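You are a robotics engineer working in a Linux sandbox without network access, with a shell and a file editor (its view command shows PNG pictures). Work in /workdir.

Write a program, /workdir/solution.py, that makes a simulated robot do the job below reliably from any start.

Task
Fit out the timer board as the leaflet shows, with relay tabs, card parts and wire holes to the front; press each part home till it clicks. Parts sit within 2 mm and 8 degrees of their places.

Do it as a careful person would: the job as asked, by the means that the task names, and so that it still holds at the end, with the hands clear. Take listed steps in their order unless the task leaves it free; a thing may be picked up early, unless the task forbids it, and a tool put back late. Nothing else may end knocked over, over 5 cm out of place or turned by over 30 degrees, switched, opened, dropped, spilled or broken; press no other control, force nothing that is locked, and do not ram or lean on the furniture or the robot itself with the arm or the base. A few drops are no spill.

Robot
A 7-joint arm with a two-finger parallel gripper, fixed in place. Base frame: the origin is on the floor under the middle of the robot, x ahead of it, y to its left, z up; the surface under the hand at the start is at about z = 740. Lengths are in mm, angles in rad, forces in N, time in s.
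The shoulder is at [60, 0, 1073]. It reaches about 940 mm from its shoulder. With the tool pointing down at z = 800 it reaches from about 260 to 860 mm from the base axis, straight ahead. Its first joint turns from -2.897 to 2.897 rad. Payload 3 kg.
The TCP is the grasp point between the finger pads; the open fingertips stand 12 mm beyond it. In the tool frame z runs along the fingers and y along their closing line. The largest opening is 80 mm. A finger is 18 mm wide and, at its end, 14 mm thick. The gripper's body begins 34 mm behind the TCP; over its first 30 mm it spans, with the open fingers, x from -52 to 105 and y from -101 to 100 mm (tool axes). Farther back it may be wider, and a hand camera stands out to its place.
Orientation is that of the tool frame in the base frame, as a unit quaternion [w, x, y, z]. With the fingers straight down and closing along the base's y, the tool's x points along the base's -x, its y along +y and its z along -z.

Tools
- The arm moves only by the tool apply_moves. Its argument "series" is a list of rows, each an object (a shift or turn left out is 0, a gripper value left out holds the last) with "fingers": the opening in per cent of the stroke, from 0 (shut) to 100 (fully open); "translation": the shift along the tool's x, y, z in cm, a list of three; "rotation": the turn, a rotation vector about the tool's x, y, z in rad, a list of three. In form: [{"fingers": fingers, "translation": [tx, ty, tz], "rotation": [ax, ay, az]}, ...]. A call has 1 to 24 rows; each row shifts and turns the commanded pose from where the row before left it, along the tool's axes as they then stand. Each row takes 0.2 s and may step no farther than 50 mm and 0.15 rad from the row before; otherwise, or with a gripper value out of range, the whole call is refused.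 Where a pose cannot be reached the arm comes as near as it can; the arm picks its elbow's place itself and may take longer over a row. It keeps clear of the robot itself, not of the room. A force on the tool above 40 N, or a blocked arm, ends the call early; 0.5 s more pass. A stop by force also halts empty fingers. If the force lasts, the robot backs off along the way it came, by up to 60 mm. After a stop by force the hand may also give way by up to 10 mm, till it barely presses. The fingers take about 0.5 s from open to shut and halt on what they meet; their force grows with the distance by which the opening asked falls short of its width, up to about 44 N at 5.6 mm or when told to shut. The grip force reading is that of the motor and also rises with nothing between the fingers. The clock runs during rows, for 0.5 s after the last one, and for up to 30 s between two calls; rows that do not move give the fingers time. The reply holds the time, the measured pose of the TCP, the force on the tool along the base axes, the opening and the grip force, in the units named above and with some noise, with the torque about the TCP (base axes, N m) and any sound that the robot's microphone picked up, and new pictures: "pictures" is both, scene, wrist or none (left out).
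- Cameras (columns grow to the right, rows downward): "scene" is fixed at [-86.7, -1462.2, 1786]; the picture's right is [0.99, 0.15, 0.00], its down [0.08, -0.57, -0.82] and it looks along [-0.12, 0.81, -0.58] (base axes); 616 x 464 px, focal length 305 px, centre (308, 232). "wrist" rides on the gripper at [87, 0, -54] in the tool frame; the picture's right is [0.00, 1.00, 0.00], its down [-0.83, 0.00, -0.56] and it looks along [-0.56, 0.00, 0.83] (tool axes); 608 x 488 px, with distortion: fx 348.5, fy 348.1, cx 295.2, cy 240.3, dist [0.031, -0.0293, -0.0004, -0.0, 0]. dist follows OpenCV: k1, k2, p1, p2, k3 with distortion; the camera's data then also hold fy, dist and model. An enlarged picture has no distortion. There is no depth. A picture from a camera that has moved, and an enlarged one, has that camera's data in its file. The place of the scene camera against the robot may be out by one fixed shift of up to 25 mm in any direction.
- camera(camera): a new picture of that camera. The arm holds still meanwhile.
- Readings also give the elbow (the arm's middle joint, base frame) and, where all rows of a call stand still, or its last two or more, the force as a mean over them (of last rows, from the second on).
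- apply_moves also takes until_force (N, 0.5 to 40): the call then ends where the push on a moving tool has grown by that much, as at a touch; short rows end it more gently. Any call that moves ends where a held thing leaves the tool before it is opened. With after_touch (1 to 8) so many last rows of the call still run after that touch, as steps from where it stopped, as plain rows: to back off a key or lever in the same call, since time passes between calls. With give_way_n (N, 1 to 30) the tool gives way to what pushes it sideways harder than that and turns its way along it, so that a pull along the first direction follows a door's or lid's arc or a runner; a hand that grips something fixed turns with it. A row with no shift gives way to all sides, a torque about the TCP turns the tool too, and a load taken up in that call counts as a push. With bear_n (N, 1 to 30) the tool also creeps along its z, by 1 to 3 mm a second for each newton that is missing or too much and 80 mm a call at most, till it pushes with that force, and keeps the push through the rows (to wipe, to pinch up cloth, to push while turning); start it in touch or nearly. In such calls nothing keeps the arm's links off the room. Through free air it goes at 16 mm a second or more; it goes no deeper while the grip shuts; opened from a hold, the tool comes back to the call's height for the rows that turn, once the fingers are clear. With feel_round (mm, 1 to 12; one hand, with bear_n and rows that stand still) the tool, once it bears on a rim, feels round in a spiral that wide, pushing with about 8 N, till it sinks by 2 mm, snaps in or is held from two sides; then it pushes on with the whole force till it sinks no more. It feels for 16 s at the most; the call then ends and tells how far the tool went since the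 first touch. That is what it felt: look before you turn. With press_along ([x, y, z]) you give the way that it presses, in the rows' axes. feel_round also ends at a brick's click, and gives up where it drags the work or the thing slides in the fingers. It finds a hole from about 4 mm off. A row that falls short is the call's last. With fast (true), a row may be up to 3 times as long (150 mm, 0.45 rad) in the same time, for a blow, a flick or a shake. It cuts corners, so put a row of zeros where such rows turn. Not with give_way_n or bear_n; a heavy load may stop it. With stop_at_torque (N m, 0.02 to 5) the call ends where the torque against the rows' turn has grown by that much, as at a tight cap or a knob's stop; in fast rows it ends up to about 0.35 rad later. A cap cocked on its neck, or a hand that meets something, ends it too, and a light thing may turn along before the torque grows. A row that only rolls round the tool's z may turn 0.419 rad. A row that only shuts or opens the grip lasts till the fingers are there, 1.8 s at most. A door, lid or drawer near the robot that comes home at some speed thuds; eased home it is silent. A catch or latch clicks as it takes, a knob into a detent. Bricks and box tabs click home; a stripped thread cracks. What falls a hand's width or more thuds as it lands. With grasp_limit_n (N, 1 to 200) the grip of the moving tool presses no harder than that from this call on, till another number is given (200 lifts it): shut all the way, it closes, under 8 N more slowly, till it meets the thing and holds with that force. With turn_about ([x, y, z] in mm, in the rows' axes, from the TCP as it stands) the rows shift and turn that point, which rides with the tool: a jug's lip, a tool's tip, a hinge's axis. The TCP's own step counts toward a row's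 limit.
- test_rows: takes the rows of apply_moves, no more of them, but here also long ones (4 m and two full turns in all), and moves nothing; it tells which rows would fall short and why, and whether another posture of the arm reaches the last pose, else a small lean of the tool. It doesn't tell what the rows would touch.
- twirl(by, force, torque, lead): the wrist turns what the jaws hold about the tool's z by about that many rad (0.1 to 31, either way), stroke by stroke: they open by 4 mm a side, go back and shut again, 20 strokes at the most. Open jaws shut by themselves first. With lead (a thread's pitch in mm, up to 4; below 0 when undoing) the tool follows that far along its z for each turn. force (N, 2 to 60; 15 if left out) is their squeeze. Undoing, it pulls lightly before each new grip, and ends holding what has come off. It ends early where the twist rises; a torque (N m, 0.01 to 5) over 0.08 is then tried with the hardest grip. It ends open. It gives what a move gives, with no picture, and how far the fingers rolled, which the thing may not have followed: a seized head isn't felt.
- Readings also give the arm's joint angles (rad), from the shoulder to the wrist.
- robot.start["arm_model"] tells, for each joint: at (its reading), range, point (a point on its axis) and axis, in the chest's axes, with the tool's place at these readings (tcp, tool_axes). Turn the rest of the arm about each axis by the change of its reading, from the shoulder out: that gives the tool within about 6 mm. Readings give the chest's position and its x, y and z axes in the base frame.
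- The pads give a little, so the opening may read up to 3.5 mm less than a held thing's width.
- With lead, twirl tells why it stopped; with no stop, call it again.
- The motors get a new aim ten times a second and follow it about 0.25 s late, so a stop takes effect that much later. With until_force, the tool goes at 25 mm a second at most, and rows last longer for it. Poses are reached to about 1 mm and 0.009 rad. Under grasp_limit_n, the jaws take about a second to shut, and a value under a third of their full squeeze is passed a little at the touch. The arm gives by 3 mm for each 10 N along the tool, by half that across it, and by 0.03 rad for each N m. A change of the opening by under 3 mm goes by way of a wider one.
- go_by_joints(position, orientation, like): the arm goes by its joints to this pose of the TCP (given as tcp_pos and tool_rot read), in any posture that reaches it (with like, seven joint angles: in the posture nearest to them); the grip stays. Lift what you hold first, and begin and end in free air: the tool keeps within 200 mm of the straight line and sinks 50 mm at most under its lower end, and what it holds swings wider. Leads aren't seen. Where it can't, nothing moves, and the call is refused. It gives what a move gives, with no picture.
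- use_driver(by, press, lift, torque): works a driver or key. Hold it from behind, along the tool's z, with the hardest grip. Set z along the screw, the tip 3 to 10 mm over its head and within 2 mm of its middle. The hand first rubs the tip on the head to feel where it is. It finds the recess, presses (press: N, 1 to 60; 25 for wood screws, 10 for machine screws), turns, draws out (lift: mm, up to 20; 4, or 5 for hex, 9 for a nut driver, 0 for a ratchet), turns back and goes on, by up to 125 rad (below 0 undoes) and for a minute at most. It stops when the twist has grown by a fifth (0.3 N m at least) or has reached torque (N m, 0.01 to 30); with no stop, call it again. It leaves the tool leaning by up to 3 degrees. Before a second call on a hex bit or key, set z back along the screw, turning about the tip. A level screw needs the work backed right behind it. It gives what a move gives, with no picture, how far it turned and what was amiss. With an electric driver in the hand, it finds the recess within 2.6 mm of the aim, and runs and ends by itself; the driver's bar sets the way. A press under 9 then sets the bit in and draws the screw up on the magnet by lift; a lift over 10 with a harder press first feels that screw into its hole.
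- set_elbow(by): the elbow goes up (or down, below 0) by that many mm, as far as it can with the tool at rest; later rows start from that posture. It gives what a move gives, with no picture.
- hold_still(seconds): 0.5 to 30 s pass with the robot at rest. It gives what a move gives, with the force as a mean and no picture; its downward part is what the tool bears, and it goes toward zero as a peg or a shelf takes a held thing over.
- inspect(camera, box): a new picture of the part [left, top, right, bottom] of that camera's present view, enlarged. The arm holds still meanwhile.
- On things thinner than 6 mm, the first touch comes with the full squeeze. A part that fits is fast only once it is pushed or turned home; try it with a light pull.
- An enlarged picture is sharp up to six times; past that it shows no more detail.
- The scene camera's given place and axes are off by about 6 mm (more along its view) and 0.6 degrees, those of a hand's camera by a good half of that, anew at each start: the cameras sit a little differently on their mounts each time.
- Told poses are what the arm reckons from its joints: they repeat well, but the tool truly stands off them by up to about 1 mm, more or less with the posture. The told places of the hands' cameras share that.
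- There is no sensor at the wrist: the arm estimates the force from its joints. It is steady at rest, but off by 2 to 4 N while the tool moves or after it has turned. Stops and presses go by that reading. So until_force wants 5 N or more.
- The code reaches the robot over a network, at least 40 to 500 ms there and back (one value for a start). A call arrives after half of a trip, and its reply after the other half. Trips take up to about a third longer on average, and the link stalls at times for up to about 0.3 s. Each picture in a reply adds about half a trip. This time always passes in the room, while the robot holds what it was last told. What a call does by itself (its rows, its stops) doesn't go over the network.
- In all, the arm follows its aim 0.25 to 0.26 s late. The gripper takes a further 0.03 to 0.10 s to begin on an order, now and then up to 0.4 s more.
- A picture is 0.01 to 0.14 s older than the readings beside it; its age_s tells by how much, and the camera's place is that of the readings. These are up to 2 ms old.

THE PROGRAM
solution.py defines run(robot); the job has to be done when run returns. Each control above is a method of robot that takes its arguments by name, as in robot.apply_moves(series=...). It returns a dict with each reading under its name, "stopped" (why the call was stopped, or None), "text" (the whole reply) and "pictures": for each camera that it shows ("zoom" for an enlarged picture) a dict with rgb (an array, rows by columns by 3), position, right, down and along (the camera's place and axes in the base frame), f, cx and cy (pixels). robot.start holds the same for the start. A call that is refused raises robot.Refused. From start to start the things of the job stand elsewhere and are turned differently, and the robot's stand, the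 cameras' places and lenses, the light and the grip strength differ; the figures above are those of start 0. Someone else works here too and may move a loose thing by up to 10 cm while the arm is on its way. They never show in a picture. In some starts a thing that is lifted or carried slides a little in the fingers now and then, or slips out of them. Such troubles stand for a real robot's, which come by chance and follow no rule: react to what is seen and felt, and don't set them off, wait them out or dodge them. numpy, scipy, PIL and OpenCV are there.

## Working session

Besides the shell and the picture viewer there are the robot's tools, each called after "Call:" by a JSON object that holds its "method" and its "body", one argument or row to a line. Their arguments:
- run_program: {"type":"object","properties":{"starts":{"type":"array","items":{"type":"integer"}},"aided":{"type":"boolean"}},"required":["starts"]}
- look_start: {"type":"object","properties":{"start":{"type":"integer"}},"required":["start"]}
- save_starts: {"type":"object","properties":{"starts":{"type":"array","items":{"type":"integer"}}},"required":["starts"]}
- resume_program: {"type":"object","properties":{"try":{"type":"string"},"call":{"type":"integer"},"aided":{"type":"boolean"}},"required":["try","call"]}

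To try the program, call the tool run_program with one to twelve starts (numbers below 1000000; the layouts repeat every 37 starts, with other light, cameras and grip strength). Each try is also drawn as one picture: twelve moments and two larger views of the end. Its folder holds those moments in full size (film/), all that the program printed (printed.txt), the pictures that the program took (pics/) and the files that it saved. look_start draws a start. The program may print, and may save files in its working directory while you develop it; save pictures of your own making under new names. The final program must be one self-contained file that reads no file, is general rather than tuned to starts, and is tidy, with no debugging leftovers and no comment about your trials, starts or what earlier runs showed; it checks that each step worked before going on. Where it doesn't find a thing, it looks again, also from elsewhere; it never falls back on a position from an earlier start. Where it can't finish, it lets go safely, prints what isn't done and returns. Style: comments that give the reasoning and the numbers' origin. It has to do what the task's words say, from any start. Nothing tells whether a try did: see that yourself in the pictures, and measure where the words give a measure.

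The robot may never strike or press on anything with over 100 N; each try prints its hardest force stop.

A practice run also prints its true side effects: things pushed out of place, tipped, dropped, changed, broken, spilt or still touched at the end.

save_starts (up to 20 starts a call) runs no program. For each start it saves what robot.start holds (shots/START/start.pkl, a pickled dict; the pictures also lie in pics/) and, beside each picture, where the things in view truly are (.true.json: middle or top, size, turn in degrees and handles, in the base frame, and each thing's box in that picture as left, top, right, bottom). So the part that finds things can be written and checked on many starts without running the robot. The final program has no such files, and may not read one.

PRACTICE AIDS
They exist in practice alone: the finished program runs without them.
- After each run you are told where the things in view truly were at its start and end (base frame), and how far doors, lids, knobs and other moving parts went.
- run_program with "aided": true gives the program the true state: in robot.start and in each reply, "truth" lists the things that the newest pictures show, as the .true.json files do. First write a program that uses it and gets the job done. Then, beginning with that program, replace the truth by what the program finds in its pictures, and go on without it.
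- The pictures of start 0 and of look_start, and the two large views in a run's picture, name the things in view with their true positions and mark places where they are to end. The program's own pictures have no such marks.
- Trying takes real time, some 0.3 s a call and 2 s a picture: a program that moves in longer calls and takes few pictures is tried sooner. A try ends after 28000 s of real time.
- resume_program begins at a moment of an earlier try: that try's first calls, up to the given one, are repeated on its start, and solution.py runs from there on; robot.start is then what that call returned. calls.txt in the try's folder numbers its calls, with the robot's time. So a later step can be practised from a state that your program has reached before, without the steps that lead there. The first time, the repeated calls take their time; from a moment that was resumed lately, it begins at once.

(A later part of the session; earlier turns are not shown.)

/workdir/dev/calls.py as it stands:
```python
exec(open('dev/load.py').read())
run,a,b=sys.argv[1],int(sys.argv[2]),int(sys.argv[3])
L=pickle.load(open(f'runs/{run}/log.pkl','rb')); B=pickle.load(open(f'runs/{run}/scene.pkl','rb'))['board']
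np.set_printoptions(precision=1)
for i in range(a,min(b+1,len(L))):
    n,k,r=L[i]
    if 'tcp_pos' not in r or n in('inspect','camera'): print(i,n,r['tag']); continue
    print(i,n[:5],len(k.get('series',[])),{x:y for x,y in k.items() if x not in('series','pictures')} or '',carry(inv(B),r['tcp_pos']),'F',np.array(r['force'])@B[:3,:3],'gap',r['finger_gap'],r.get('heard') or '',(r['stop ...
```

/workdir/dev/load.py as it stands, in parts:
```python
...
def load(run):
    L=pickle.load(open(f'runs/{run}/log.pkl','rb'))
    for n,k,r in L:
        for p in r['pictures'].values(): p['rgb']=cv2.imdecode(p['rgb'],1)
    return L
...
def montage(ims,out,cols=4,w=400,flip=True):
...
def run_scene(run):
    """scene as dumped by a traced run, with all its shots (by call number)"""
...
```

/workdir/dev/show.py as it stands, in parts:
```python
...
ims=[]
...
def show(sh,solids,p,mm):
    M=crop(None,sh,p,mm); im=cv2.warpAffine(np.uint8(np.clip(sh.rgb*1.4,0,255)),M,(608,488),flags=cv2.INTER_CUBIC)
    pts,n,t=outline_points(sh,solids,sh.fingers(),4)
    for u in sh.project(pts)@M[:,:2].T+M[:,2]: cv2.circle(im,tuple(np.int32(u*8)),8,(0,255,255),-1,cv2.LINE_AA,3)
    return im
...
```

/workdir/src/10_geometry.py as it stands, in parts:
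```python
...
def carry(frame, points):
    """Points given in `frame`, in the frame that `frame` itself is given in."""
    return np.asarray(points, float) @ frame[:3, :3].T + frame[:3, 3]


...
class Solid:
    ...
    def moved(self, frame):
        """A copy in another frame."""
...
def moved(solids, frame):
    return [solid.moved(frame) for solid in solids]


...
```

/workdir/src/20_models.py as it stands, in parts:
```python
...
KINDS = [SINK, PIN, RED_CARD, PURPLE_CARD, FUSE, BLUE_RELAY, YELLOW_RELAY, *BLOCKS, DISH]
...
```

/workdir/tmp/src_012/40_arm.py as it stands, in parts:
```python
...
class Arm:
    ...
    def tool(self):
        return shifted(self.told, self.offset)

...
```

```bash
cd /workdir && cat src/20_models.py
```

```text
# ---------------------------------------------------------------------------------------------
# Shapes of the kit and the hand, measured from calibrated close-up pictures and by touch.
# The board's frame: origin on the bench under its middle, x to the right, y to the back, z up.
# A part's frame: origin in the middle of its foot, z up, its front towards -y.
# ---------------------------------------------------------------------------------------------
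BOARD_TOP, RIM = 20, 28                 # heights of the board's face and of its sockets' rims
SINK_AT = (70, 42)
CARD_SLOTS = ((-76, 54), (-8, 54))
FUSE_CLIPS = ((70, -14), (70, -50))
RELAY_SOCKETS = ((-88, 0), (-50, 0), (-12, 0))
BLOCK_SOCKETS = ((-90, -54), (-54, -54), (-8, -54))
STUCK_FOOT = 8.5                        # height of a pin's tip when its stem is through the board
POLE = 7.62                             # pitch of a terminal block's poles

# The rack and the tray are screwed down beside the board. Their nests: where a part's foot rests.
RACK_X, TRAY_X = -235, 232
CARD_NESTS = [(RACK_X, y, 5.4) for y in (-3.5, 46.5)]
FUSE_NESTS = [(TRAY_X, y, 10.9) for y in (11.5, 49.5)]
PIN_NESTS = [(RACK_X + dx, -65.1, 7.2) for dx in (-22, 22)]
BENCH_LEFT, BENCH_RIGHT, BENCH_FRONT = -405, 400, -200


def board_solids():
    x, y = SINK_AT
    solids = [box(0, 0, 230, 150, BOARD_TOP - 1.6, BOARD_TOP, "green", radius=3)]
    solids += [box(*slot, 51.5, 9, BOARD_TOP, 29, "light") for slot in CARD_SLOTS]
    solids += [box(*socket, 23.5, 29.6, BOARD_TOP, RIM, "dark") for socket in RELAY_SOCKETS]
    for poles, socket in enumerate(BLOCK_SOCKETS, 2):
        size = (poles * POLE + 2.3, 12.3)
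        solids += [box(*socket, *size, BOARD_TOP, RIM), top_mark(oblong(*socket, *size), RIM, "light")]
    solids += [top_mark(oblong(x, y, 26, 18, 4.5), RIM + 0.3, "light"), box(x, y, 40, 30, BOARD_TOP, RIM)]
    for side in (-1, 1):                # the heat sink's posts and frame, and the fuse clips
        solids += [top_mark(oblong(x + 30 * side, y, 14, 14, 2), RIM + 0.1, "light"),
                   top_mark(circle(x + 30 * side, y, 4.5), RIM + 0.1, "dark"),
                   box(x + 30 * side, y, 14, 14, BOARD_TOP, RIM),
                   box(x, y + 20 * side, 82, 2, BOARD_TOP, 33),
                   box(x + 40 * side, y, 2, 42, BOARD_TOP, 33)]
        solids += [box(cx + 15.8 * side, cy, 11.5, 15.5, BOARD_TOP, 31.5) for cx, cy in FUSE_CLIPS]
    solids += [box(24, cy, 8, 8, BOARD_TOP, 30.5, radius=3) for cy in (-6, -30)]       # capacitors
    solids += [box(sx, sy, 7, 7, BOARD_TOP, 21.5) for sx in (-108, 108) for sy in (-68, 68)]   # screws
    return solids


BOARD = board_solids()
UNDER_BOARD = box(0, 0, 228, 148, 0, BOARD_TOP - 1.6)
FIXTURES = [box(0, 0, 264, 160, 0, 8), UNDER_BOARD]
FIXTURES += [box(x, -15.5, 100, 180, 0, 5) for x in (RACK_X, TRAY_X)]
FIXTURES += [box(RACK_X, PIN_NESTS[0][1], 70, 22, 5, 18.2)]
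FIXTURES += [box(x, y, 52, 10, 5, 13.5) for x, y, _ in CARD_NESTS]
FIXTURES += [box(x + dx, y, 12, 17, 5, 16.5) for dx in (-16, 16) for x, y, _ in FUSE_NESTS]
FIXTURES += [box(TRAY_X + dx, y, width, 13, 5, 13)                           # empty block nests
             for dx, y, width in ((-23, -36, 19), (21, -36, 26), (0, -80, 34))]
FIXTURES += [box(700, 100, 470, 900, 0, 150)]                                # whatever is on the next table
BENCH = box(0, 100, 1000, 620, -50, 0)

# The leaflet is a 420 mm wide sheet that leans back from its foot edge, where its frame lies.
# It can slide, so the wedge that the hand keeps clear of is 4 mm larger.
LEAFLET = Solid([(x, y + dy, z) for x in (-210, 210) for y, z in ((0, 1.5), (190, 265))
                 for dy in (0, 3)], "light")
LEAFLET_STAND = Solid([(x, y, z) for x in (-214, 214) for y, z in ((-6, 0), (189, 271), (260, 0))])


class Kind:
    """A kind of thing. `hold` is the piece that is gripped: width, depth, height, and z of its middle.

    `twins` are the motions that leave it looking and fitting the same.
    """

    def __init__(self, name, hue, solids, hold=None, round_about=None, two_way=False):
        self.name, self.hue, self.solids, self.hold = name, hue, solids, hold
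        self.round_about = round_about
        self.corners = corners_of([solid for solid in solids if solid.opaque])
        low, high = self.corners.min(0), self.corners.max(0)
        self.middle, self.size = (low + high) / 2, norm(high - low)
        self.twins = [pose(rotation=turn(angle * Z)) for angle in ((0, np.pi) if two_way else (0,))]
        if round_about is not None:
            self.twins = [turned_about(self.middle, angle * round_about) @ twin
                          for angle in np.arange(24) * np.pi / 12 for twin in self.twins]


def relay_kind(hue):
    return Kind(f"{hue} relay", hue, [box(0, 0, 21.5, 28, 8, 40, hue, radius=1.5, bevel=0.8),
                                      box(0, 0, 18, 24, 0, 8),
                                      Solid(at_height(oblong(0, 0, 18, 24), 0), "dark", facing=-Z),
                                      box(0, -9.3, 12, 6, 40, 41.2, "not " + hue, radius=1.2)],
                (21.5, 28, 22, 29))


def block_kind(name, poles):
    width = poles * POLE
    solids = [box(0, 0, width, 13, 8, 23, "lime", bevel=0.5), box(0, 0, width - 2.2, 7.6, 0.4, 8, "lime")]
    for x in (np.arange(poles) - (poles - 1) / 2) * POLE:
        solids += [top_mark(circle(x, 2, 4.7), 23.2, "not green"),           # screw
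                   front_mark(oblong(x, 14.7, 4.5, 6.1), -6.55, "not green")]  # wire hole
    return Kind(f"{name} terminal block", "lime", solids, (width, 13, 15, 15.5))


def card_kind(name, hue, components):
    """`components` holds the (x, width, thickness, foot, top) of the larger ones on its front."""
    solids = [box(0, 0, 56, 1.6, 9.3, 50, hue), box(0, 0, 44, 1.6, 0, 9.3)]
    solids += [box(x, -0.8 - thick / 2, width, thick, foot, top, "not " + hue)
               for x, width, thick, foot, top in components]
    solids += [front_mark(oblong(x, 34.2, 2, 4), -0.85, "not " + hue) for x in range(-20, 21, 8)]
    return Kind(f"{hue} {name} card", hue, solids, (56, 1.6, 16, 42))


def sink_kind():
    solids = [box(0, 0, 76, 36, 0, 3.8, radius=1.5), top_mark(oblong(0, 0, 76, 36, 1.5), 3.8, "any"),
              box(0, 0, 36, 36, 3.8, 25.9)]
    for end in (-1, 1):                 # the ends of the base and of the fins show its lean in the hand
        solids += [end_mark(oblong(0, 1.9, 33, 3.8), 38.05 * end, "any")]
        solids += [end_mark(oblong(4.28 * fin, 14.9, 1.7, 22.2), 18.05 * end, "any") for fin in (-4, 0, 4)]
    solids += [top_mark(circle(x, 0, 5.3), 3.8, "dark") for x in (-30, 30)]
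    solids += [top_mark(oblong(0, 4.28 * fin, 36, 1.7), 26, "light") for fin in range(-4, 5)]
    return Kind("heat sink", None, solids, (36, 36, 24, 14), two_way=True)


def fuse_kind():
    def ring(x, diameter):
        return at_height(circle(0, 5.15, diameter), x)[:, [2, 0, 1]]
    solids = [Solid(np.vstack([ring(-10, 9.8), ring(10, 9.8)]), "any")]
    for end in (-1, 1):                 # a metal cap with a bevelled end face
        solids += [Solid(np.vstack([ring(10 * end, 10.3), ring(18.3 * end, 10.3), ring(19 * end, 9)]), "any"),
                   Solid(ring(19.05 * end, 9), "any", facing=end * X)]
    return Kind("fuse", None, solids, (38, 9.8, 0, 5.15), round_about=X, two_way=True)


SINK, FUSE = sink_kind(), fuse_kind()
PIN = Kind("push pin", "orange", [turned_piece([(11, 13), (22, 13), (23, 11)], "orange"),
                                  turned_piece([(0, 2), (2.2, 4), (11, 4)], "orange")],
           (13, 13, 10, 17), round_about=Z)
RED_CARD = card_kind("display", "red", [(0, 36, 5.2, 12.5, 28.4)])
PURPLE_CARD = card_kind("logic", "purple", [(-6, 30, 2.2, 15, 22.6), (19.2, 5, 2.4, 13, 25)])
BLUE_RELAY, YELLOW_RELAY = relay_kind("blue"), relay_kind("yellow")
BLOCKS = [block_kind("short", 2), block_kind("medium", 3), block_kind("long", 4)]
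DISH = Kind("dish with a ball", "red",  # not of the kit: it is only found to be kept clear of
            [turned_piece([(24 + 16.3 * np.sin(a), 32.6 * np.cos(a)) for a in np.linspace(-1.4, 1.4, 15)], "red"),
             turned_piece([(0, 72), (19, 72)])], round_about=Z)
KINDS = [SINK, PIN, RED_CARD, PURPLE_CARD, FUSE, BLUE_RELAY, YELLOW_RELAY, *BLOCKS, DISH]

# The leaflet's steps 2 to 7, in order: each part with the place of its foot when it is home.
STEPS = [(SINK, (*SINK_AT, RIM))]
STEPS += [(PIN, (SINK_AT[0] + dx, SINK_AT[1], RIM + 4 - 11)) for dx in (-30, 30)]
STEPS += [(kind, (*slot, BOARD_TOP)) for kind, slot in zip((RED_CARD, PURPLE_CARD), CARD_SLOTS)]
STEPS += [(FUSE, (*clips, 23.3)) for clips in FUSE_CLIPS]
STEPS += [(kind, (*socket, BOARD_TOP))
          for kind, socket in zip((BLUE_RELAY, YELLOW_RELAY, BLUE_RELAY), RELAY_SOCKETS)]
STEPS += [(kind, (*socket, BOARD_TOP)) for kind, socket in zip(BLOCKS, BLOCK_SOCKETS)]

# The hand, in the tool's frame. The camera's place is from the robot's description; calibration
# finds the rest. Behind the fingers: the body, a bar on one side, the camera, and the wrist.
CAMERA_ON_TOOL = pose((86.8, 0, -53.6), turn(-0.5972 * Y) @ turn(np.pi / 2 * Z))
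HAND = [box(0, 0, 64, 204, -112, -34), box(-26, 0, 52, 92, -112, -44.5),
        Solid([(x, y, z) for y in (-22, 22)
               for x, z in ((30, -48.5), (96, -48.5), (110, -66), (110, -112), (30, -112))]),
        box(0, 0, 112, 112, -280, -112, radius=45)]


@functools.lru_cache(64)
def finger_solids(gap, oversize=0.0):
    """Each finger is a pad, 18 mm wide and 14.7 thick, on a shank that flares outwards."""
    def piece(side, levels):
        return Solid([(x, side * (gap / 2 + y), z) for z, inner, outer, half in levels
                      for y in (inner - oversize, outer + oversize)
                      for x in (-half - oversize, half + oversize)])
    return [piece(side, levels) for side in (-1, 1) for levels in (
        [(12 - oversize, 0, 14.7, 9), (-7, 0, 14.7, 9)],
        [(-5, 3.5, 15.5, 9.2), (-22, 8.5, 26, 11), (-60, 8.5, 26, 11)])]
```

```bash
cd /workdir && ./py dev/calls.py 017_start13 360 382; echo; ./py dev/calls.py 017_start10 304 320; cat dev/pics.py; echo;  ./py dev/calls.py 017_start15 396 410; grep -n 'purple' -A3 runs/017_start19/trace.txt
```

```text
360 apply 24  [-357.6  -78.7   72.5] F [0.8 4.  3.6] gap 27.6  
361 apply 2  [-357.9  -79.4   39.4] F [-0.2  4.   3. ] gap 27.6  
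362 inspect hand blue relay
363 apply 7  [-358.3  -79.5   38.1] F [-1.7  4.4  2.6] gap 27.6  
364 inspect hand blue relay
365 apply 1  [-357.6  -80.4   28.3] F [-2.2  3.5  3. ] gap 27.6  
366 apply 1  [-358.3  -79.9   28.3] F [-2.3  3.7  3.1] gap 27.6  
367 apply 12 {'until_force': 6} [-357.9  -79.    20.4] F [ 0.1 -1.5 -0.7] gap 27.6  stopped in row 9: the force on the tool changed by as much as was aske
368 apply 6  [-358.3  -79.2   40.3] F [ 1.6 -1.1 -0.8] gap 27.6  
369 apply 6  [-358.1  -81.1   37.9] F [-0.1 -0.9 -1.4] gap 27.6  
370 inspect hand blue relay
371 apply 1  [-358.9  -79.1   28.7] F [ 3.2 -1.6 -0.8] gap 27.6  
372 apply 1  [-357.8  -79.6   28.7] F [ 2.7 -1.8 -1.4] gap 27.6  
373 apply 1  [-358.1  -80.6   28.4] F [ 1.3 -1.  -1.2] gap 27.6  
374 apply 1  [-358.1  -80.6   28.3] F [ 1.3 -1.  -1.2] gap 27.6  
375 apply 12 {'until_force': 6} [-358.9  -79.6   20.3] F [-0.4 -0.4  0.9] gap 27.6  stopped in row 10: the force on the tool changed by as much as was ask
376 apply 6  [-358.1  -80.7   40. ] F [-0.3  0.8 -0.4] gap 27.6  
377 apply 6  [-349.6  -79.7   74.9] F [1.1 0.2 1.3] gap 27.6  
378 apply 22 {'until_force': 6} [-349.4  -80.    19.5] F [-1.3  0.6 -0.4] gap 27.6  stopped in row 20: the force on the tool changed by as much as was ask
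379 apply 1  [-349.4  -80.    19.5] F [-1.2  0.4 -1.3] gap 34.4  
380 apply 4  [-349.9  -79.8   49.5] F [-0.4 -0.1 -2.3] gap 34.4  
381 apply 6  [-322.2  -79.6  135.5] F [-0.6 -0.6 -2. ] gap 34.4  
382 inspect examine blue relay

304 inspect examine short terminal block
305 apply 14  [-22.4 -61.7  90.2] F [2.7 1.  0.5] gap 33.9  
306 inspect pick yellow relay
307 apply 1  [-23.1 -62.   79.3] F [ 1.2  1.5 -0.5] gap 33.9  
308 apply 1  [-22.  -61.8  79.8] F [0.5 1.5 0.3] gap 33.9  
309 apply 1  [-23.  -63.1  80. ] F [1.4 2.  0.4] gap 33.9  
310 apply 1  [-22.6 -62.5  80.8] F [1.7 1.8 0.8] gap 33.9  
311 apply 8 {'until_force': 8} [-20.9 -62.1  76.7] F [ 0.9 -1.  -1.2] gap 33.9  stopped in row 4: the force on the tool changed by as much as was aske
312 apply 1  [-22.  -62.7 106.9] F [-0.6 -1.9 -1.4] gap 33.9  
313 apply 7  [-30.  -79.1 167.6] F [-1.6 -0.4 -1.4] gap 33.9  
314 inspect examine yellow relay
315 apply 13  [-11.8 -68.4 168.4] F [-2.8  0.3 -1. ] gap 33.9  
316 inspect examine yellow relay
317 apply 19  [-42.7 -73.6 168.5] F [-0.6  0.5 -2. ] gap 33.9  
318 inspect examine yellow relay
319 apply 24  [-11.8 -52.7 168.3] F [-3.7 -0.9 -0.5] gap 33.9  
320 apply 2  [-11.8 -52.9 168.3] F [-3.1 -0.9 -1.1] gap 33.9  
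exec(open('dev/load.py').read())
run=sys.argv[1]; L=pickle.load(open(f'runs/{run}/log.pkl','rb')); ims=[]
want=[]
for a in sys.argv[2:]:
    if '-' in a: x,y=map(int,a.split('-')); want+=range(x,y+1)
    else: want.append(int(a))
for i in want:
    for p in L[i][2]['pictures'].values(): ims.append((cv2.imdecode(p['rgb'],1),f"{i} {L[i][2]['tag']}"))
montage(ims,'/tmp/m.jpg',cols=min(4 if len(ims)>6 else 3,len(ims)),w=400 if len(ims)>6 else 520)

396 inspect hand short terminal block
397 camera press
398 apply 1  [-88.4 -53.9  55.6] F [ 3.1 -4.9 -5.2] gap 12.2  
399 apply 1  [-88.  -53.   55.6] F [ 3.  -4.9 -6.1] gap 12.2  
400 apply 21 {'until_force': 21} [-87.9 -52.8  42.7] F [-0.4 -0.1  0.8] gap 12.2  stopped in row 20: the force on the tool changed by as much as was ask
401 apply 17 {'until_force': 30} [-87.8 -52.9  42.6] F [ 0.1 -2.3  3.2] gap 12.2  stopped in row 12: the force on the tool changed by as much as was ask
402 apply 2  [-87.8 -52.9  42.7] F [ 0.4 -2.1  2.6] gap 12.2  
403 apply 8  [-87.7 -53.4  64.2] F [ 0.6  0.2 -1.8] gap 12.2  
404 apply 6  [-88.1 -53.2  63.9] F [-0.8  0.5  0.8] gap 12.2  
405 inspect hand short terminal block
406 camera press
407 apply 1  [-87.  -53.3  56.1] F [-0.9  0.8  2.1] gap 12.2  
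408 apply 1  [-87.6 -53.2  56. ] F [0.1 0.1 1.2] gap 12.2  
409 apply 21 {'until_force': 21} [-87.9 -52.7  43.5] F [-0.8 -0.9  1.6] gap 12.2  stopped in row 20: the force on the tool changed by as much as was ask
410 apply 17 {'until_force': 30} [-87.9 -53.2  42.6] F [-0.6 -1.5  4.7] gap 12.2 snap stopped in row 12: the force on the tool changed by as much as was ask
7:[52] examine purple [0.6, 0.67] purple logic card [-235.1   46.9    4.9] yaw -0 tilt 3
8-[56] examine lime [0.74] long terminal block [125.4  20.3   5.9] yaw -78 tilt 0
9-[60] examine lime [0.66] medium terminal block [302.2  97.8  -0.3] yaw -48 tilt 2
10-[64] examine lime [0.64] short terminal block [80.4 91.7  0. ] yaw 54 tilt 1
--
40:[216] MOVE purple logic card own 0.0 final w 1.6 [ 0.  0. 48.] pick h 180 lean 3 put h -180 lean 0 cpu 1
41-[223]   picked share 0.54 [ 0.1  0.  -0.1] gap 1.1 q [ 1.2  0.9 -0.2  1.4  0.2  0.8 -1.4]
42-[225]   in hand [0.48, 0.48, 0.54, 0.53] [2.9 0.4 0.4] [-0.3  6.1 -1.7]
43-[227]   in hand [0.4, 0.46, 0.49, 0.48] [-3.8  0.2  0.2] [ 0.1 -0.7 -0.1]
```

```bash
cd /workdir && sed -n 36,48p runs/017_start19/trace.txt; ./py dev/calls.py 017_start19 222 236; cat dev/show.py; cat dev/load.py; cat src/30_vision.py
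```

```text
[194] MOVE red display card own 0.0 final w 1.6 [ 0.  0. 48.] pick h 180 lean 4 put h -180 lean 0 cpu 1
[205]   picked share 0.59 [ 0.1 -0.3 -0.1] gap 1.1 q [ 1.2  0.7 -0.2  1.7  0.1  0.6 -1.4]
[207]   in hand [0.62, 0.62, 0.61, 0.58] [-0.2  0.5  0.5] [-0.4 -1.3 -1.7]
[216]   HOME board 0.86 [-0.1  0.2 -0.3] pushes 1 dz -0.8 snap
[216] MOVE purple logic card own 0.0 final w 1.6 [ 0.  0. 48.] pick h 180 lean 3 put h -180 lean 0 cpu 1
[223]   picked share 0.54 [ 0.1  0.  -0.1] gap 1.1 q [ 1.2  0.9 -0.2  1.4  0.2  0.8 -1.4]
[225]   in hand [0.48, 0.48, 0.54, 0.53] [2.9 0.4 0.4] [-0.3  6.1 -1.7]
[227]   in hand [0.4, 0.46, 0.49, 0.48] [-3.8  0.2  0.2] [ 0.1 -0.7 -0.1]
[233]   HOME board 0.75 [-0.1  0.1  0.1] pushes 1 dz 0.9 snap
[233] MOVE fuse own 0.0 final w 9.8 [ 0.   0.  11.2] pick h -180 lean 0 put h 0 lean 0 cpu 1
[246]   picked share 0.93 [ 0.3 -0.1  0.2] gap 9.4 q [ 0.5  1.  -0.2  1.3  0.2  0.9 -2.1]
[249]   in hand [0.81, 0.81, 0.78, 0.62] [ 0.7 -0.4 -0.7] [ 0.  -0.1  0.1]
[258]   HOME board 0.59 [-0.7 -0.3 -0.3] pushes 1 dz 0.7 snap
222 apply 1  [-235.2   45.    53.1] F [ 0.7 -0.   2.8] gap 1.1  
223 apply 6 {'until_force': 25} [-235.3   45.1   73.1] F [-0.5 -1.6 -1.8] gap 1.1  
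224 apply 12  [-7.6 54.5 89.8] F [-1.3  0.   1.6] gap 1.1  
225 inspect hand purple logic card
226 apply 6  [-8.2 54.8 90.6] F [-2.3 -1.1  0.6] gap 1.1  
227 inspect hand purple logic card
228 camera press
229 apply 1  [-5.4 54.6 81.3] F [ 0.1 -1.8 -2.2] gap 1.1  
230 apply 21 {'until_force': 21} [-5.1 54.9 69.2] F [-3.8 -1.4  3.6] gap 1.1 snap stopped in row 21: the force on the tool changed by as much as was ask
231 apply 2  [-5.1 54.5 69.2] F [-3.2  1.1  2.4] gap 1.1  
232 apply 1  [-6.  54.5 69.4] F [-2.1  1.6  2.9] gap 8.2  
233 apply 4  [-5.5 54.6 98.6] F [-1.6  0.7  3.4] gap 8.2  
234 apply 10  [231.7  11.6  51.4] F [-3.2  3.6  3.2] gap 16.2  
235 inspect pick fuse
236 apply 1  [232.   12.8  42.2] F [-0.8  3.   2.5] gap 16.2  
exec(open('dev/load.py').read())
ims=[]
def crop(im,sh,p,mm):
    c=sh.project(p); r=mm*sh.scale(p); M=np.array([[304/r,0,304-c[0]*304/r],[0,304/r,244-c[1]*304/r]]); return M
def show(sh,solids,p,mm):
    M=crop(None,sh,p,mm); im=cv2.warpAffine(np.uint8(np.clip(sh.rgb*1.4,0,255)),M,(608,488),flags=cv2.INTER_CUBIC)
    pts,n,t=outline_points(sh,solids,sh.fingers(),4)
    for u in sh.project(pts)@M[:,:2].T+M[:,2]: cv2.circle(im,tuple(np.int32(u*8)),8,(0,255,255),-1,cv2.LINE_AA,3)
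    return im
if __name__=='__main__':
  for run,i,k in (('011_start18',13,RED_CARD),('011_start18',15,RED_CARD),('011_start12',13,RED_CARD),('011_start0',43,PURPLE_CARD)):
    sc,S,L=run_scene(run); p=[p for p in sc.parts if p.kind is k][0]
    if abs(wrap(heading_of(inv(sc.board)@p.frame)))>1: p.frame=p.frame@pose(rotation=turn(np.pi*Z))
    ims.append(show(S[i],p.solids,p.middle,40))
  sc,S,L=run_scene('011_start18')
  for i in (47,50): ims.append(show(S[i],moved(DISH.solids,pose((797,23,740.4))),np.array((797,23,764.)),40))
  montage(ims,'/tmp/m.jpg',3,560)
import pickle,json,time,glob,sys
for _f in sorted(glob.glob('src/[1-9]*.py')): exec(compile(open(_f).read(),_f,'exec'))
np.set_printoptions(suppress=True,linewidth=170,precision=3)
def load(run):
    L=pickle.load(open(f'runs/{run}/log.pkl','rb'))
    for n,k,r in L:
        for p in r['pictures'].values(): p['rgb']=cv2.imdecode(p['rgb'],1)
    return L
class FakeRobot:
    def __init__(s,L): s.start=L[0][2]
def shots_of(L,cam=None):
    a=Arm(FakeRobot(L))
    if cam: a.camera=cam
    out=[]
    for n,k,r in L:
        a.take(r)
        if r['pictures']: a.shot.tag=r['tag']; a.shot.truth=r.get('truth'); out.append(a.shot)
    return a,out
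def montage(ims,out,cols=4,w=400,flip=True):
    T=[]
    for im in ims:
        lab=None
        if isinstance(im,tuple): im,lab=im
        im=np.uint8(np.clip(im,0,255))
        im=cv2.resize(im[::-1,::-1,::-1] if flip else im[...,::-1],(w,int(w*488/608)),interpolation=cv2.INTER_AREA)
        if lab: cv2.putText(im,lab,(4,16),0,0.5,(0,255,255),1)
        T.append(im)
    while len(T)%cols: T.append(T[0]*0)
    cv2.imwrite(out,np.vstack([np.hstack(T[i:i+cols]) for i in range(0,len(T),cols)]),[1,90])
def draw(shot,solids,im=None,col=(255,0,255),blockers=()):
    im=np.uint8(shot.rgb.clip(0,255)) if im is None else im
    p,n,t=outline_points(shot,solids,shot.fingers()+list(blockers),4)
    for u in shot.project(p): cv2.circle(im,tuple(np.int32(u*8)),6,col,-1,cv2.LINE_AA,3)
    return im
import os
def calibrated(run):
    """shots, board with a cached calibration"""
    L=load(run); a,S=shots_of(L); f=f'runs/{run}/cal.pkl'
    sv=[x for x in S if x.tag=='survey'][:3]
    if os.path.exists(f): a.camera.__dict__,board=pickle.load(open(f,'rb'))
    else:
        sh=sv[1]; c=sh.on_level(sh.centre,740); az=np.arctan2(c[1],c[0])-np.pi/2
        _,board=match_board(sh,c,500,2.5,az+np.radians(np.arange(-45,46,3)))
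        measure_colour_cast(a.camera,sv,board)
        board=calibrate(a.camera,sv+[x for x in S if x.tag=='cal'],board); pickle.dump((a.camera.__dict__,board),open(f,'wb'))
    return a,S,board
def scene_of(run):
    """scene (no parts) and shots of a traced run"""
    L=load(run); a,S=shots_of(L); f=f'runs/{run}/cal.pkl'
    sv=[x for x in S if x.tag=='survey'][:3]
    if os.path.exists(f): a.camera.__dict__,board,lf=pickle.load(open(f,'rb'))
    else:
        sh=sv[1]; c=sh.on_level(sh.centre,740); az=np.arctan2(c[1],c[0])-np.pi/2
        _,board=match_board(sh,c,500,2.5,az+np.radians(np.arange(-45,46,3)))
        measure_colour_cast(a.camera,sv,board)
        board=calibrate(a.camera,sv+[x for x in S if x.tag=='cal'],board); lf=find_leaflet(sv,board); pickle.dump((a.camera.__dict__,board,lf),open(f,'wb'))
    sc=Scene.__new__(Scene); sc.arm=a; sc.parts=[]; sc.held=None; sc.mishaps=[]; sc.board=board; sc.leaflet=lf
    return sc,S,L
def run_scene(run):
    """scene as dumped by a traced run, with all its shots (by call number)"""
    L=load(run); d=pickle.load(open(f'runs/{run}/scene.pkl','rb')); a=Arm(FakeRobot(L)); a.camera.__dict__=d['camera']; S={}
    for i,(n,k,r) in enumerate(L):
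        a.take(r)
        if r['pictures']: a.shot.tag=r['tag']; S[i]=a.shot
    sc=Scene.__new__(Scene); sc.arm=a; sc.held=None; sc.mishaps=[]; sc.board=d['board']; sc.leaflet=d['leaflet']
    sc.parts=[Part([k for k in KINDS if k.name==n][0],F) for n,F in d['parts']]
    return sc,S,L


# ---------------------------------------------------------------------------------------------
# Pictures, and fitting the models' outlines to them
# ---------------------------------------------------------------------------------------------
# Each colour's lead over the others, as weights of red, green and blue. Divided by the
# brightness it is the same on lit and shaded faces, and near zero on anything grey.
# "lime" sets the terminal blocks off from the board's bluer green as well.
HUES = {"green": (-1, 1.4, -0.4), "lime": (1.4, 1.3, -2.7), "blue": (-1, 0, 1), "yellow": (0.4, 0.6, -1),
        "orange": (1, -0.3, -0.7), "red": (1, -0.6, -0.4), "purple": (0.45, -1.5, 1.05)}
# The parts' places on the colour wheel, in degrees. Each holds to about 5; the board is at 146.
HUE_ANGLES = {"red": 1, "orange": 22, "yellow": 45, "lime": 126, "blue": 220, "purple": 261}


def tone_of(rgb, tone):
    """How strongly colours show a tone; a clear edge is a step of 0.2 or more."""
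    if tone.startswith("not "):
        return -tone_of(rgb, tone[4:])
    bright = rgb.mean(-1)
    if tone in HUES:
        return rgb @ np.float32(HUES[tone]) / (bright + 25) / 2
    return np.log(bright + 25) * (-1 if tone == "dark" else 1)


class Camera:
    """What calibration adds to the told data of the wrist camera, and its colour cast."""

    def __init__(self):
        self.mount, self.lens, self.gains = np.eye(4), 1.0, np.ones(3, np.float32)


class Shot:
    """One undistorted wrist picture. `frame` is the camera's pose: x right, y down, z ahead."""

    def __init__(self, picture, camera, tool, gap):
        self.camera, self.tool, self.gap = camera, tool, gap
        self.raw, self.told_f = picture["rgb"], picture["f"]
        self.centre = np.array([picture["cx"], picture["cy"]])
        if "dist" in picture:
            lens = np.array([[self.told_f, 0, self.centre[0]],
                             [0, picture["fy"], self.centre[1]], [0, 0, 1]])
            square = lens.copy()
            square[1, 1] = self.told_f
            maps = cv2.initUndistortRectifyMap(lens, np.array(picture["dist"], float), None, square,
                                               self.raw.shape[1::-1], cv2.CV_32FC1)
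            self.raw = cv2.remap(self.raw, *maps, cv2.INTER_LINEAR, borderMode=cv2.BORDER_REPLICATE)
        axes = np.stack([picture["right"], picture["down"], picture["along"]], 1)
        self.told = pose(picture["position"], Rotation.from_matrix(axes).as_matrix())
        self.size = np.array(self.raw.shape[1::-1])

    @property
    def rgb(self):
        return cv2.GaussianBlur(self.raw.astype(np.float32), (0, 0), 0.6) * self.camera.gains

    @property
    def frame(self):
        return self.told @ self.camera.mount

    @property
    def eye(self):
        return self.frame[:3, 3]

    @property
    def f(self):
        return self.told_f * self.camera.lens

    def project(self, points):
        seen = carry(inv(self.frame), points)
        return seen[..., :2] / np.maximum(seen[..., 2:], 5.0) * self.f + self.centre

    def rays(self, pixels):
        flat = (np.asarray(pixels, float) - self.centre) / self.f
        return np.concatenate([flat, np.ones_like(flat[..., :1])], -1) @ self.frame[:3, :3].T

    def on_level(self, pixels, z):
        rays = self.rays(pixels)
        return self.eye + rays * ((z - self.eye[2]) / rays[..., 2:])

    def inside(self, pixels, margin=0):
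        return np.all((pixels >= margin) & (pixels <= self.size - 1 - margin), -1)

    def scale(self, point):
        """Pixels per mm at a point."""
        return self.f / max(carry(inv(self.frame), point)[2], 5.0)

    def fingers(self):
        return moved(finger_solids(round(self.gap, 1), 0.6), self.tool)

    def cover(self, solids, grow=0):
        """The mask of the pixels that solids cover, grown by some pixels."""
        mask = np.zeros(self.raw.shape[:2], np.uint8)
        for solid in solids:
            hull = cv2.convexHull(np.int32(self.project(solid.corners).clip(-3e4, 3e4) * 8))
            cv2.fillConvexPoly(mask, hull, 1, shift=3)
        if grow:
            mask = cv2.dilate(mask, cv2.getStructuringElement(cv2.MORPH_ELLIPSE, (2 * grow + 1,) * 2))
        return mask > 0


def colour_mask(shot, hue):
    angle, saturation, value = cv2.split(cv2.cvtColor(shot.rgb / 255, cv2.COLOR_RGB2HSV))
    return (abs((angle - HUE_ANGLES[hue] + 180) % 360 - 180) < 10.5) & (saturation > 0.27) & (value > 0.08)


def colour_patches(shot, hue, hidden):
    """The patches of a part's colour outside a mask, each as an array of its pixels."""
    mask = cv2.morphologyEx(np.uint8(colour_mask(shot, hue) & ~hidden), cv2.MORPH_OPEN, np.ones((3, 3)))
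    count, labels = cv2.connectedComponents(cv2.morphologyEx(mask, cv2.MORPH_CLOSE, np.ones((5, 5))))
    rows, columns = np.nonzero(labels)
    pixels, labels = np.c_[columns, rows], labels[rows, columns]
    return [pixels[labels == label] for label in range(1, count)]


def outline_points(shot, solids, blockers, spacing=5):
    """Points on the visible outlines of solids: places, outward picture normals and tones."""
    eye, points, normals, owners = shot.eye, [], [], []
    for number, solid in enumerate(solids):
        if solid.tone is None:
            continue
        if solid.facing is not None and angle_between(solid.facing, eye - solid.corners[0]) > 1.35:
            continue
        flat = shot.project(solid.corners)
        if np.any(flat.max(0) < 0) or np.any(flat.min(0) > shot.size):
            continue
        hull = cv2.convexHull(np.float32(flat), returnPoints=False)[:, 0]
        sides = flat[np.roll(hull, -1)] - flat[hull]
        lengths = norm(sides, axis=1) + 1e-9
        ends = np.cumsum(lengths)
        count = int(np.clip(ends[-1] / spacing, 8, 400))
        along = (np.arange(count) + 0.5) * ends[-1] / count
        side = np.searchsorted(ends, along)
        left = ((ends[side] - along) / lengths[side])[:, None]
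        points.append(solid.corners[hull[side]] * left
                      + solid.corners[np.roll(hull, -1)[side]] * (1 - left))
        normals.append(sides[side, ::-1] * (1, -1) / lengths[side, None])
        owners += [number] * count
    if not points:
        return np.zeros((0, 3)), np.zeros((0, 2)), np.array([], str)
    points, normals, owners = np.vstack(points), np.vstack(normals), np.array(owners)
    tones = np.array([str(solid.tone) for solid in solids])[owners]
    pixels = shot.project(points)
    keep = shot.inside(pixels, 3)
    # Look just past each point: something nearer hides it, and its like behind it leaves no edge.
    beside = points + 0.25 * normals @ shot.frame[:3, :2].T
    nearer = 1 - 0.8 / norm(points - eye, axis=1)
    for number, solid in enumerate(list(solids) + list(blockers)):
        if solid.opaque:
            flat = shot.project(solid.corners)
            test = np.flatnonzero(keep & (owners != number)
                                  & np.all((pixels > flat.min(0) - 4) & (pixels < flat.max(0) + 4), 1))
            entry = solid.entry(eye, beside[test])
            alike = (tones[test] == solid.tone) & (solid.tone != "any")
            keep[test] = (entry > nearer[test]) & ~(alike & np.isfinite(entry))
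    return points[keep], normals[keep], tones[keep]


def find_edges(shot, rgb, points, normals, tones, reach):
    """Search `reach` pixels along each normal for the edge: its offset, and how clear it is (0..1)."""
    steps = np.arange(-np.ceil(reach) - 2, np.ceil(reach) + 2.1, 0.5)
    spots = np.float32(shot.project(points)[:, None] + normals[:, None] * steps[:, None])
    profile = cv2.remap(rgb, spots[..., 0], spots[..., 1], cv2.INTER_LINEAR,
                        borderMode=cv2.BORDER_REPLICATE)
    drop = np.zeros((len(points), len(steps) - 6))
    for tone in set(tones):
        level = tone_of(profile[tones == tone], tone)
        fall = level[:, :-6] - level[:, 6:]
        drop[tones == tone] = abs(fall) if tone == "any" else fall
    # The tone picks the edge, but the plain colour slope places it: that one isn't biased.
    slope = norm(profile[:, 2:-4] - profile[:, 4:-2], axis=2)
    clear = np.clip((drop - 0.03) / 0.17, 0, 1)
    offsets = steps[3:-3]
    peak = np.zeros_like(slope, bool)
    peak[:, 1:-1] = (slope[:, 1:-1] >= slope[:, :-2]) & (slope[:, 1:-1] > slope[:, 2:])
    merit = peak * np.sqrt(drop.clip(0)) * clear * np.exp(-0.5 * (offsets / reach) ** 2)
    best = merit.argmax(1).clip(1, len(offsets) - 2)
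    rows = np.arange(len(points))
    before, here, after = (slope[rows, best + k] for k in (-1, 0, 1))
    fine = 0.25 * (after - before) / np.maximum(2 * here - before - after, 1e-3)
    return offsets[best] + fine.clip(-0.25, 0.25), clear[rows, best] * (merit[rows, best] > 0)


def fit(shots, solids, place, spread, reaches, blockers=(), start=None):
    """Fit a model's outlines to pictures. Returns the parameters and the share of outline found.

    place(parameters, shot) gives the model's pose; `spread` holds each parameter's expected size,
    and `reaches` how far (mm) edges are looked for in each round. The last round only scores.
    """
    spread = np.asarray(spread, float)
    values = np.zeros(len(spread)) if start is None else np.array(start, float)
    pictures = [shot.rgb for shot in shots]
    hiding = [shot.fingers() + list(blockers) for shot in shots]
    for round_number, reach in enumerate(reaches):
        found, hits, total = [], 0.0, 0
        for shot, rgb, hidden_by in zip(shots, pictures, hiding):
            frame = place(values, shot)
            points, normals, tones = outline_points(shot, moved(solids, frame), hidden_by)
            if len(points) < 4:
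                continue
            pixels = max(reach * shot.scale(points.mean(0)), 1.2)
            offsets, clear = find_edges(shot, rgb, points, normals, tones, pixels)
            targets = shot.project(points) + normals * offsets[:, None]
            found.append((shot, carry(inv(frame), points), normals, targets, clear, pixels))
            hits, total = hits + np.sum(clear * (abs(offsets) < pixels)), total + len(points)
        if not found or round_number == len(reaches) - 1:
            return values, hits / max(total, 20)

        def misses(trial):
            """Softened, so that a wrongly picked edge counts little; the spreads as a prior."""
            parts = [trial / spread]
            for shot, points, normals, targets, clear, pixels in found:
                seen = shot.project(carry(place(trial, shot), points))
                miss = np.sum((seen - targets) * normals, 1) / (0.4 * pixels)
                parts.append(0.7 * clear * np.sign(miss) * np.sqrt(np.log1p(miss ** 2)))
            return np.concatenate(parts)

        values = least_squares(misses, values, x_scale=spread, method="lm", xtol=1e-3, ftol=1e-4,
                               max_nfev=8 * (len(values) + 1)).x


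def level_view(shot, image, grid, z):
    """An image of a shot as a map of the level z. `grid` is (frame, xs, ys): its cells' places."""
    frame, xs, ys = grid
    points = carry(frame, np.stack(np.broadcast_arrays(xs[None], ys[:, None], z), -1))
    pixels = np.float32(shot.project(points))
    return cv2.remap(image, pixels[..., 0], pixels[..., 1], cv2.INTER_LINEAR)


def match_outlines(shots, masks, levels, grid, headings, blur=1.0, count=1):
    """Search a whole map for a flat-lying thing by the directions of its edges.

    `levels` maps heights to the thing's outlines there, and `masks` tell which pixels of each shot
    count. Returns the best places as (score, pose); a perfect match scores about 1.
    """
    frame, xs, ys = grid
    cell, fields = xs[1] - xs[0], {}
    for z in levels:
        field, weight = 0, 0
        for shot, mask in zip(shots, masks):
            light = tone_of(shot.rgb, "light")
            finer = shot.scale(carry(frame, (xs.mean(), ys.mean(), z))) * cell
            if finer > 1.5:
                light = cv2.GaussianBlur(light, (0, 0), 0.4 * finer)
            light = level_view(shot, light, grid, z)
            valid = cv2.erode(level_view(shot, np.float32(mask), grid, z), np.ones((3, 3))) > 0.99
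            slope = cv2.Sobel(light, -1, 1, 0) + 1j * cv2.Sobel(light, -1, 0, 1)
            # Squaring doubles the angle, so it doesn't matter which side of an edge is brighter.
            field = field + valid * slope ** 2 / (abs(slope) ** 2 + 0.06)
            weight = weight + valid
        field = field / np.maximum(weight, 1)
        fields[z] = cv2.GaussianBlur(np.float32(np.dstack([field.real, field.imag])), (0, 0), blur)
    radius = int(max(norm(o, axis=1).max() for group in levels.values() for o in group) / cell) + 2
    best, best_heading = np.full((len(ys), len(xs)), -1.0), np.zeros((len(ys), len(xs)))
    for heading in headings:
        score, length = 0, 0
        for z, outlines in levels.items():
            pattern = np.zeros((2 * radius + 1, 2 * radius + 1), complex)
            for outline in outlines:
                ring = outline[cv2.convexHull(np.float32(outline), returnPoints=False)[:, 0]]
                ring = (ring @ (1, 1j)) * np.exp(1j * heading) / cell
                for a, b in zip(ring, np.roll(ring, -1)):
                    pieces = int(abs(b - a)) + 1
                    spots = a + (b - a) * (np.arange(pieces) + 0.5) / pieces + (radius + 0.5) * (1 + 1j)
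                    np.add.at(pattern, (spots.imag.astype(int), spots.real.astype(int)),
                              -(b - a) ** 2 / abs(b - a) / pieces)
                    length += abs(b - a)
            for layer, part in enumerate((pattern.real, pattern.imag)):
                score = score + cv2.filter2D(fields[z][..., layer], -1, np.float32(part),
                                             borderType=cv2.BORDER_CONSTANT)
        better = score / length > best
        best[better], best_heading[better] = (score / length)[better], heading
    places = []
    for _ in range(count):
        row, column = np.unravel_index(best.argmax(), best.shape)
        places.append((best[row, column],
                       frame @ pose((xs[column], ys[row], 0), turn(best_heading[row, column] * Z))))
        best[np.hypot(xs[None] - xs[column], ys[:, None] - ys[row]) < radius * cell] = -1
    return places


def grid_around(frame, width, depth, cell):
    return (frame, np.arange(-width / 2, width / 2 + cell, cell),
            np.arange(-depth / 2, depth / 2 + cell, cell))


def flat_outlines(solids):
    """The top outlines of a model's marked pieces, by height (to the nearest 2 mm or so)."""
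    levels = {}
    for solid in solids:
        if solid.tone:
            top = solid.corners[:, 2].max()
            z = next((z for z in levels if abs(z - top) < 2), top)
            levels.setdefault(z, []).append(solid.corners[:, :2])
    return levels


def heading_of(frame):
    """The direction of a frame's x axis about the vertical."""
    return np.arctan2(frame[1, 0], frame[0, 0])
```

```bash
cd /workdir && cat > dev/hand.py <<'E'
import sys
exec(open('dev/show.py').read().split("if __name__")[0])
run=sys.argv[1]; sc,S,L=run_scene(run); H=pickle.load(open(f'runs/{run}/hands.pkl','rb'))
for i in map(int,sys.argv[2:]):
    n,F=H[i]; k=[k for k in KINDS if k.name==n][0]; G=S[i].tool@F
    ims.append((show(S[i],moved(k.solids,G),carry(G,k.middle),k.size*0.7),f'{i} {n}'))
montage(ims,'/tmp/m.jpg',min(3,len(ims)),600)
E
./py dev/hand.py 017_start19 207 225 227
```

```text
(no output)
```

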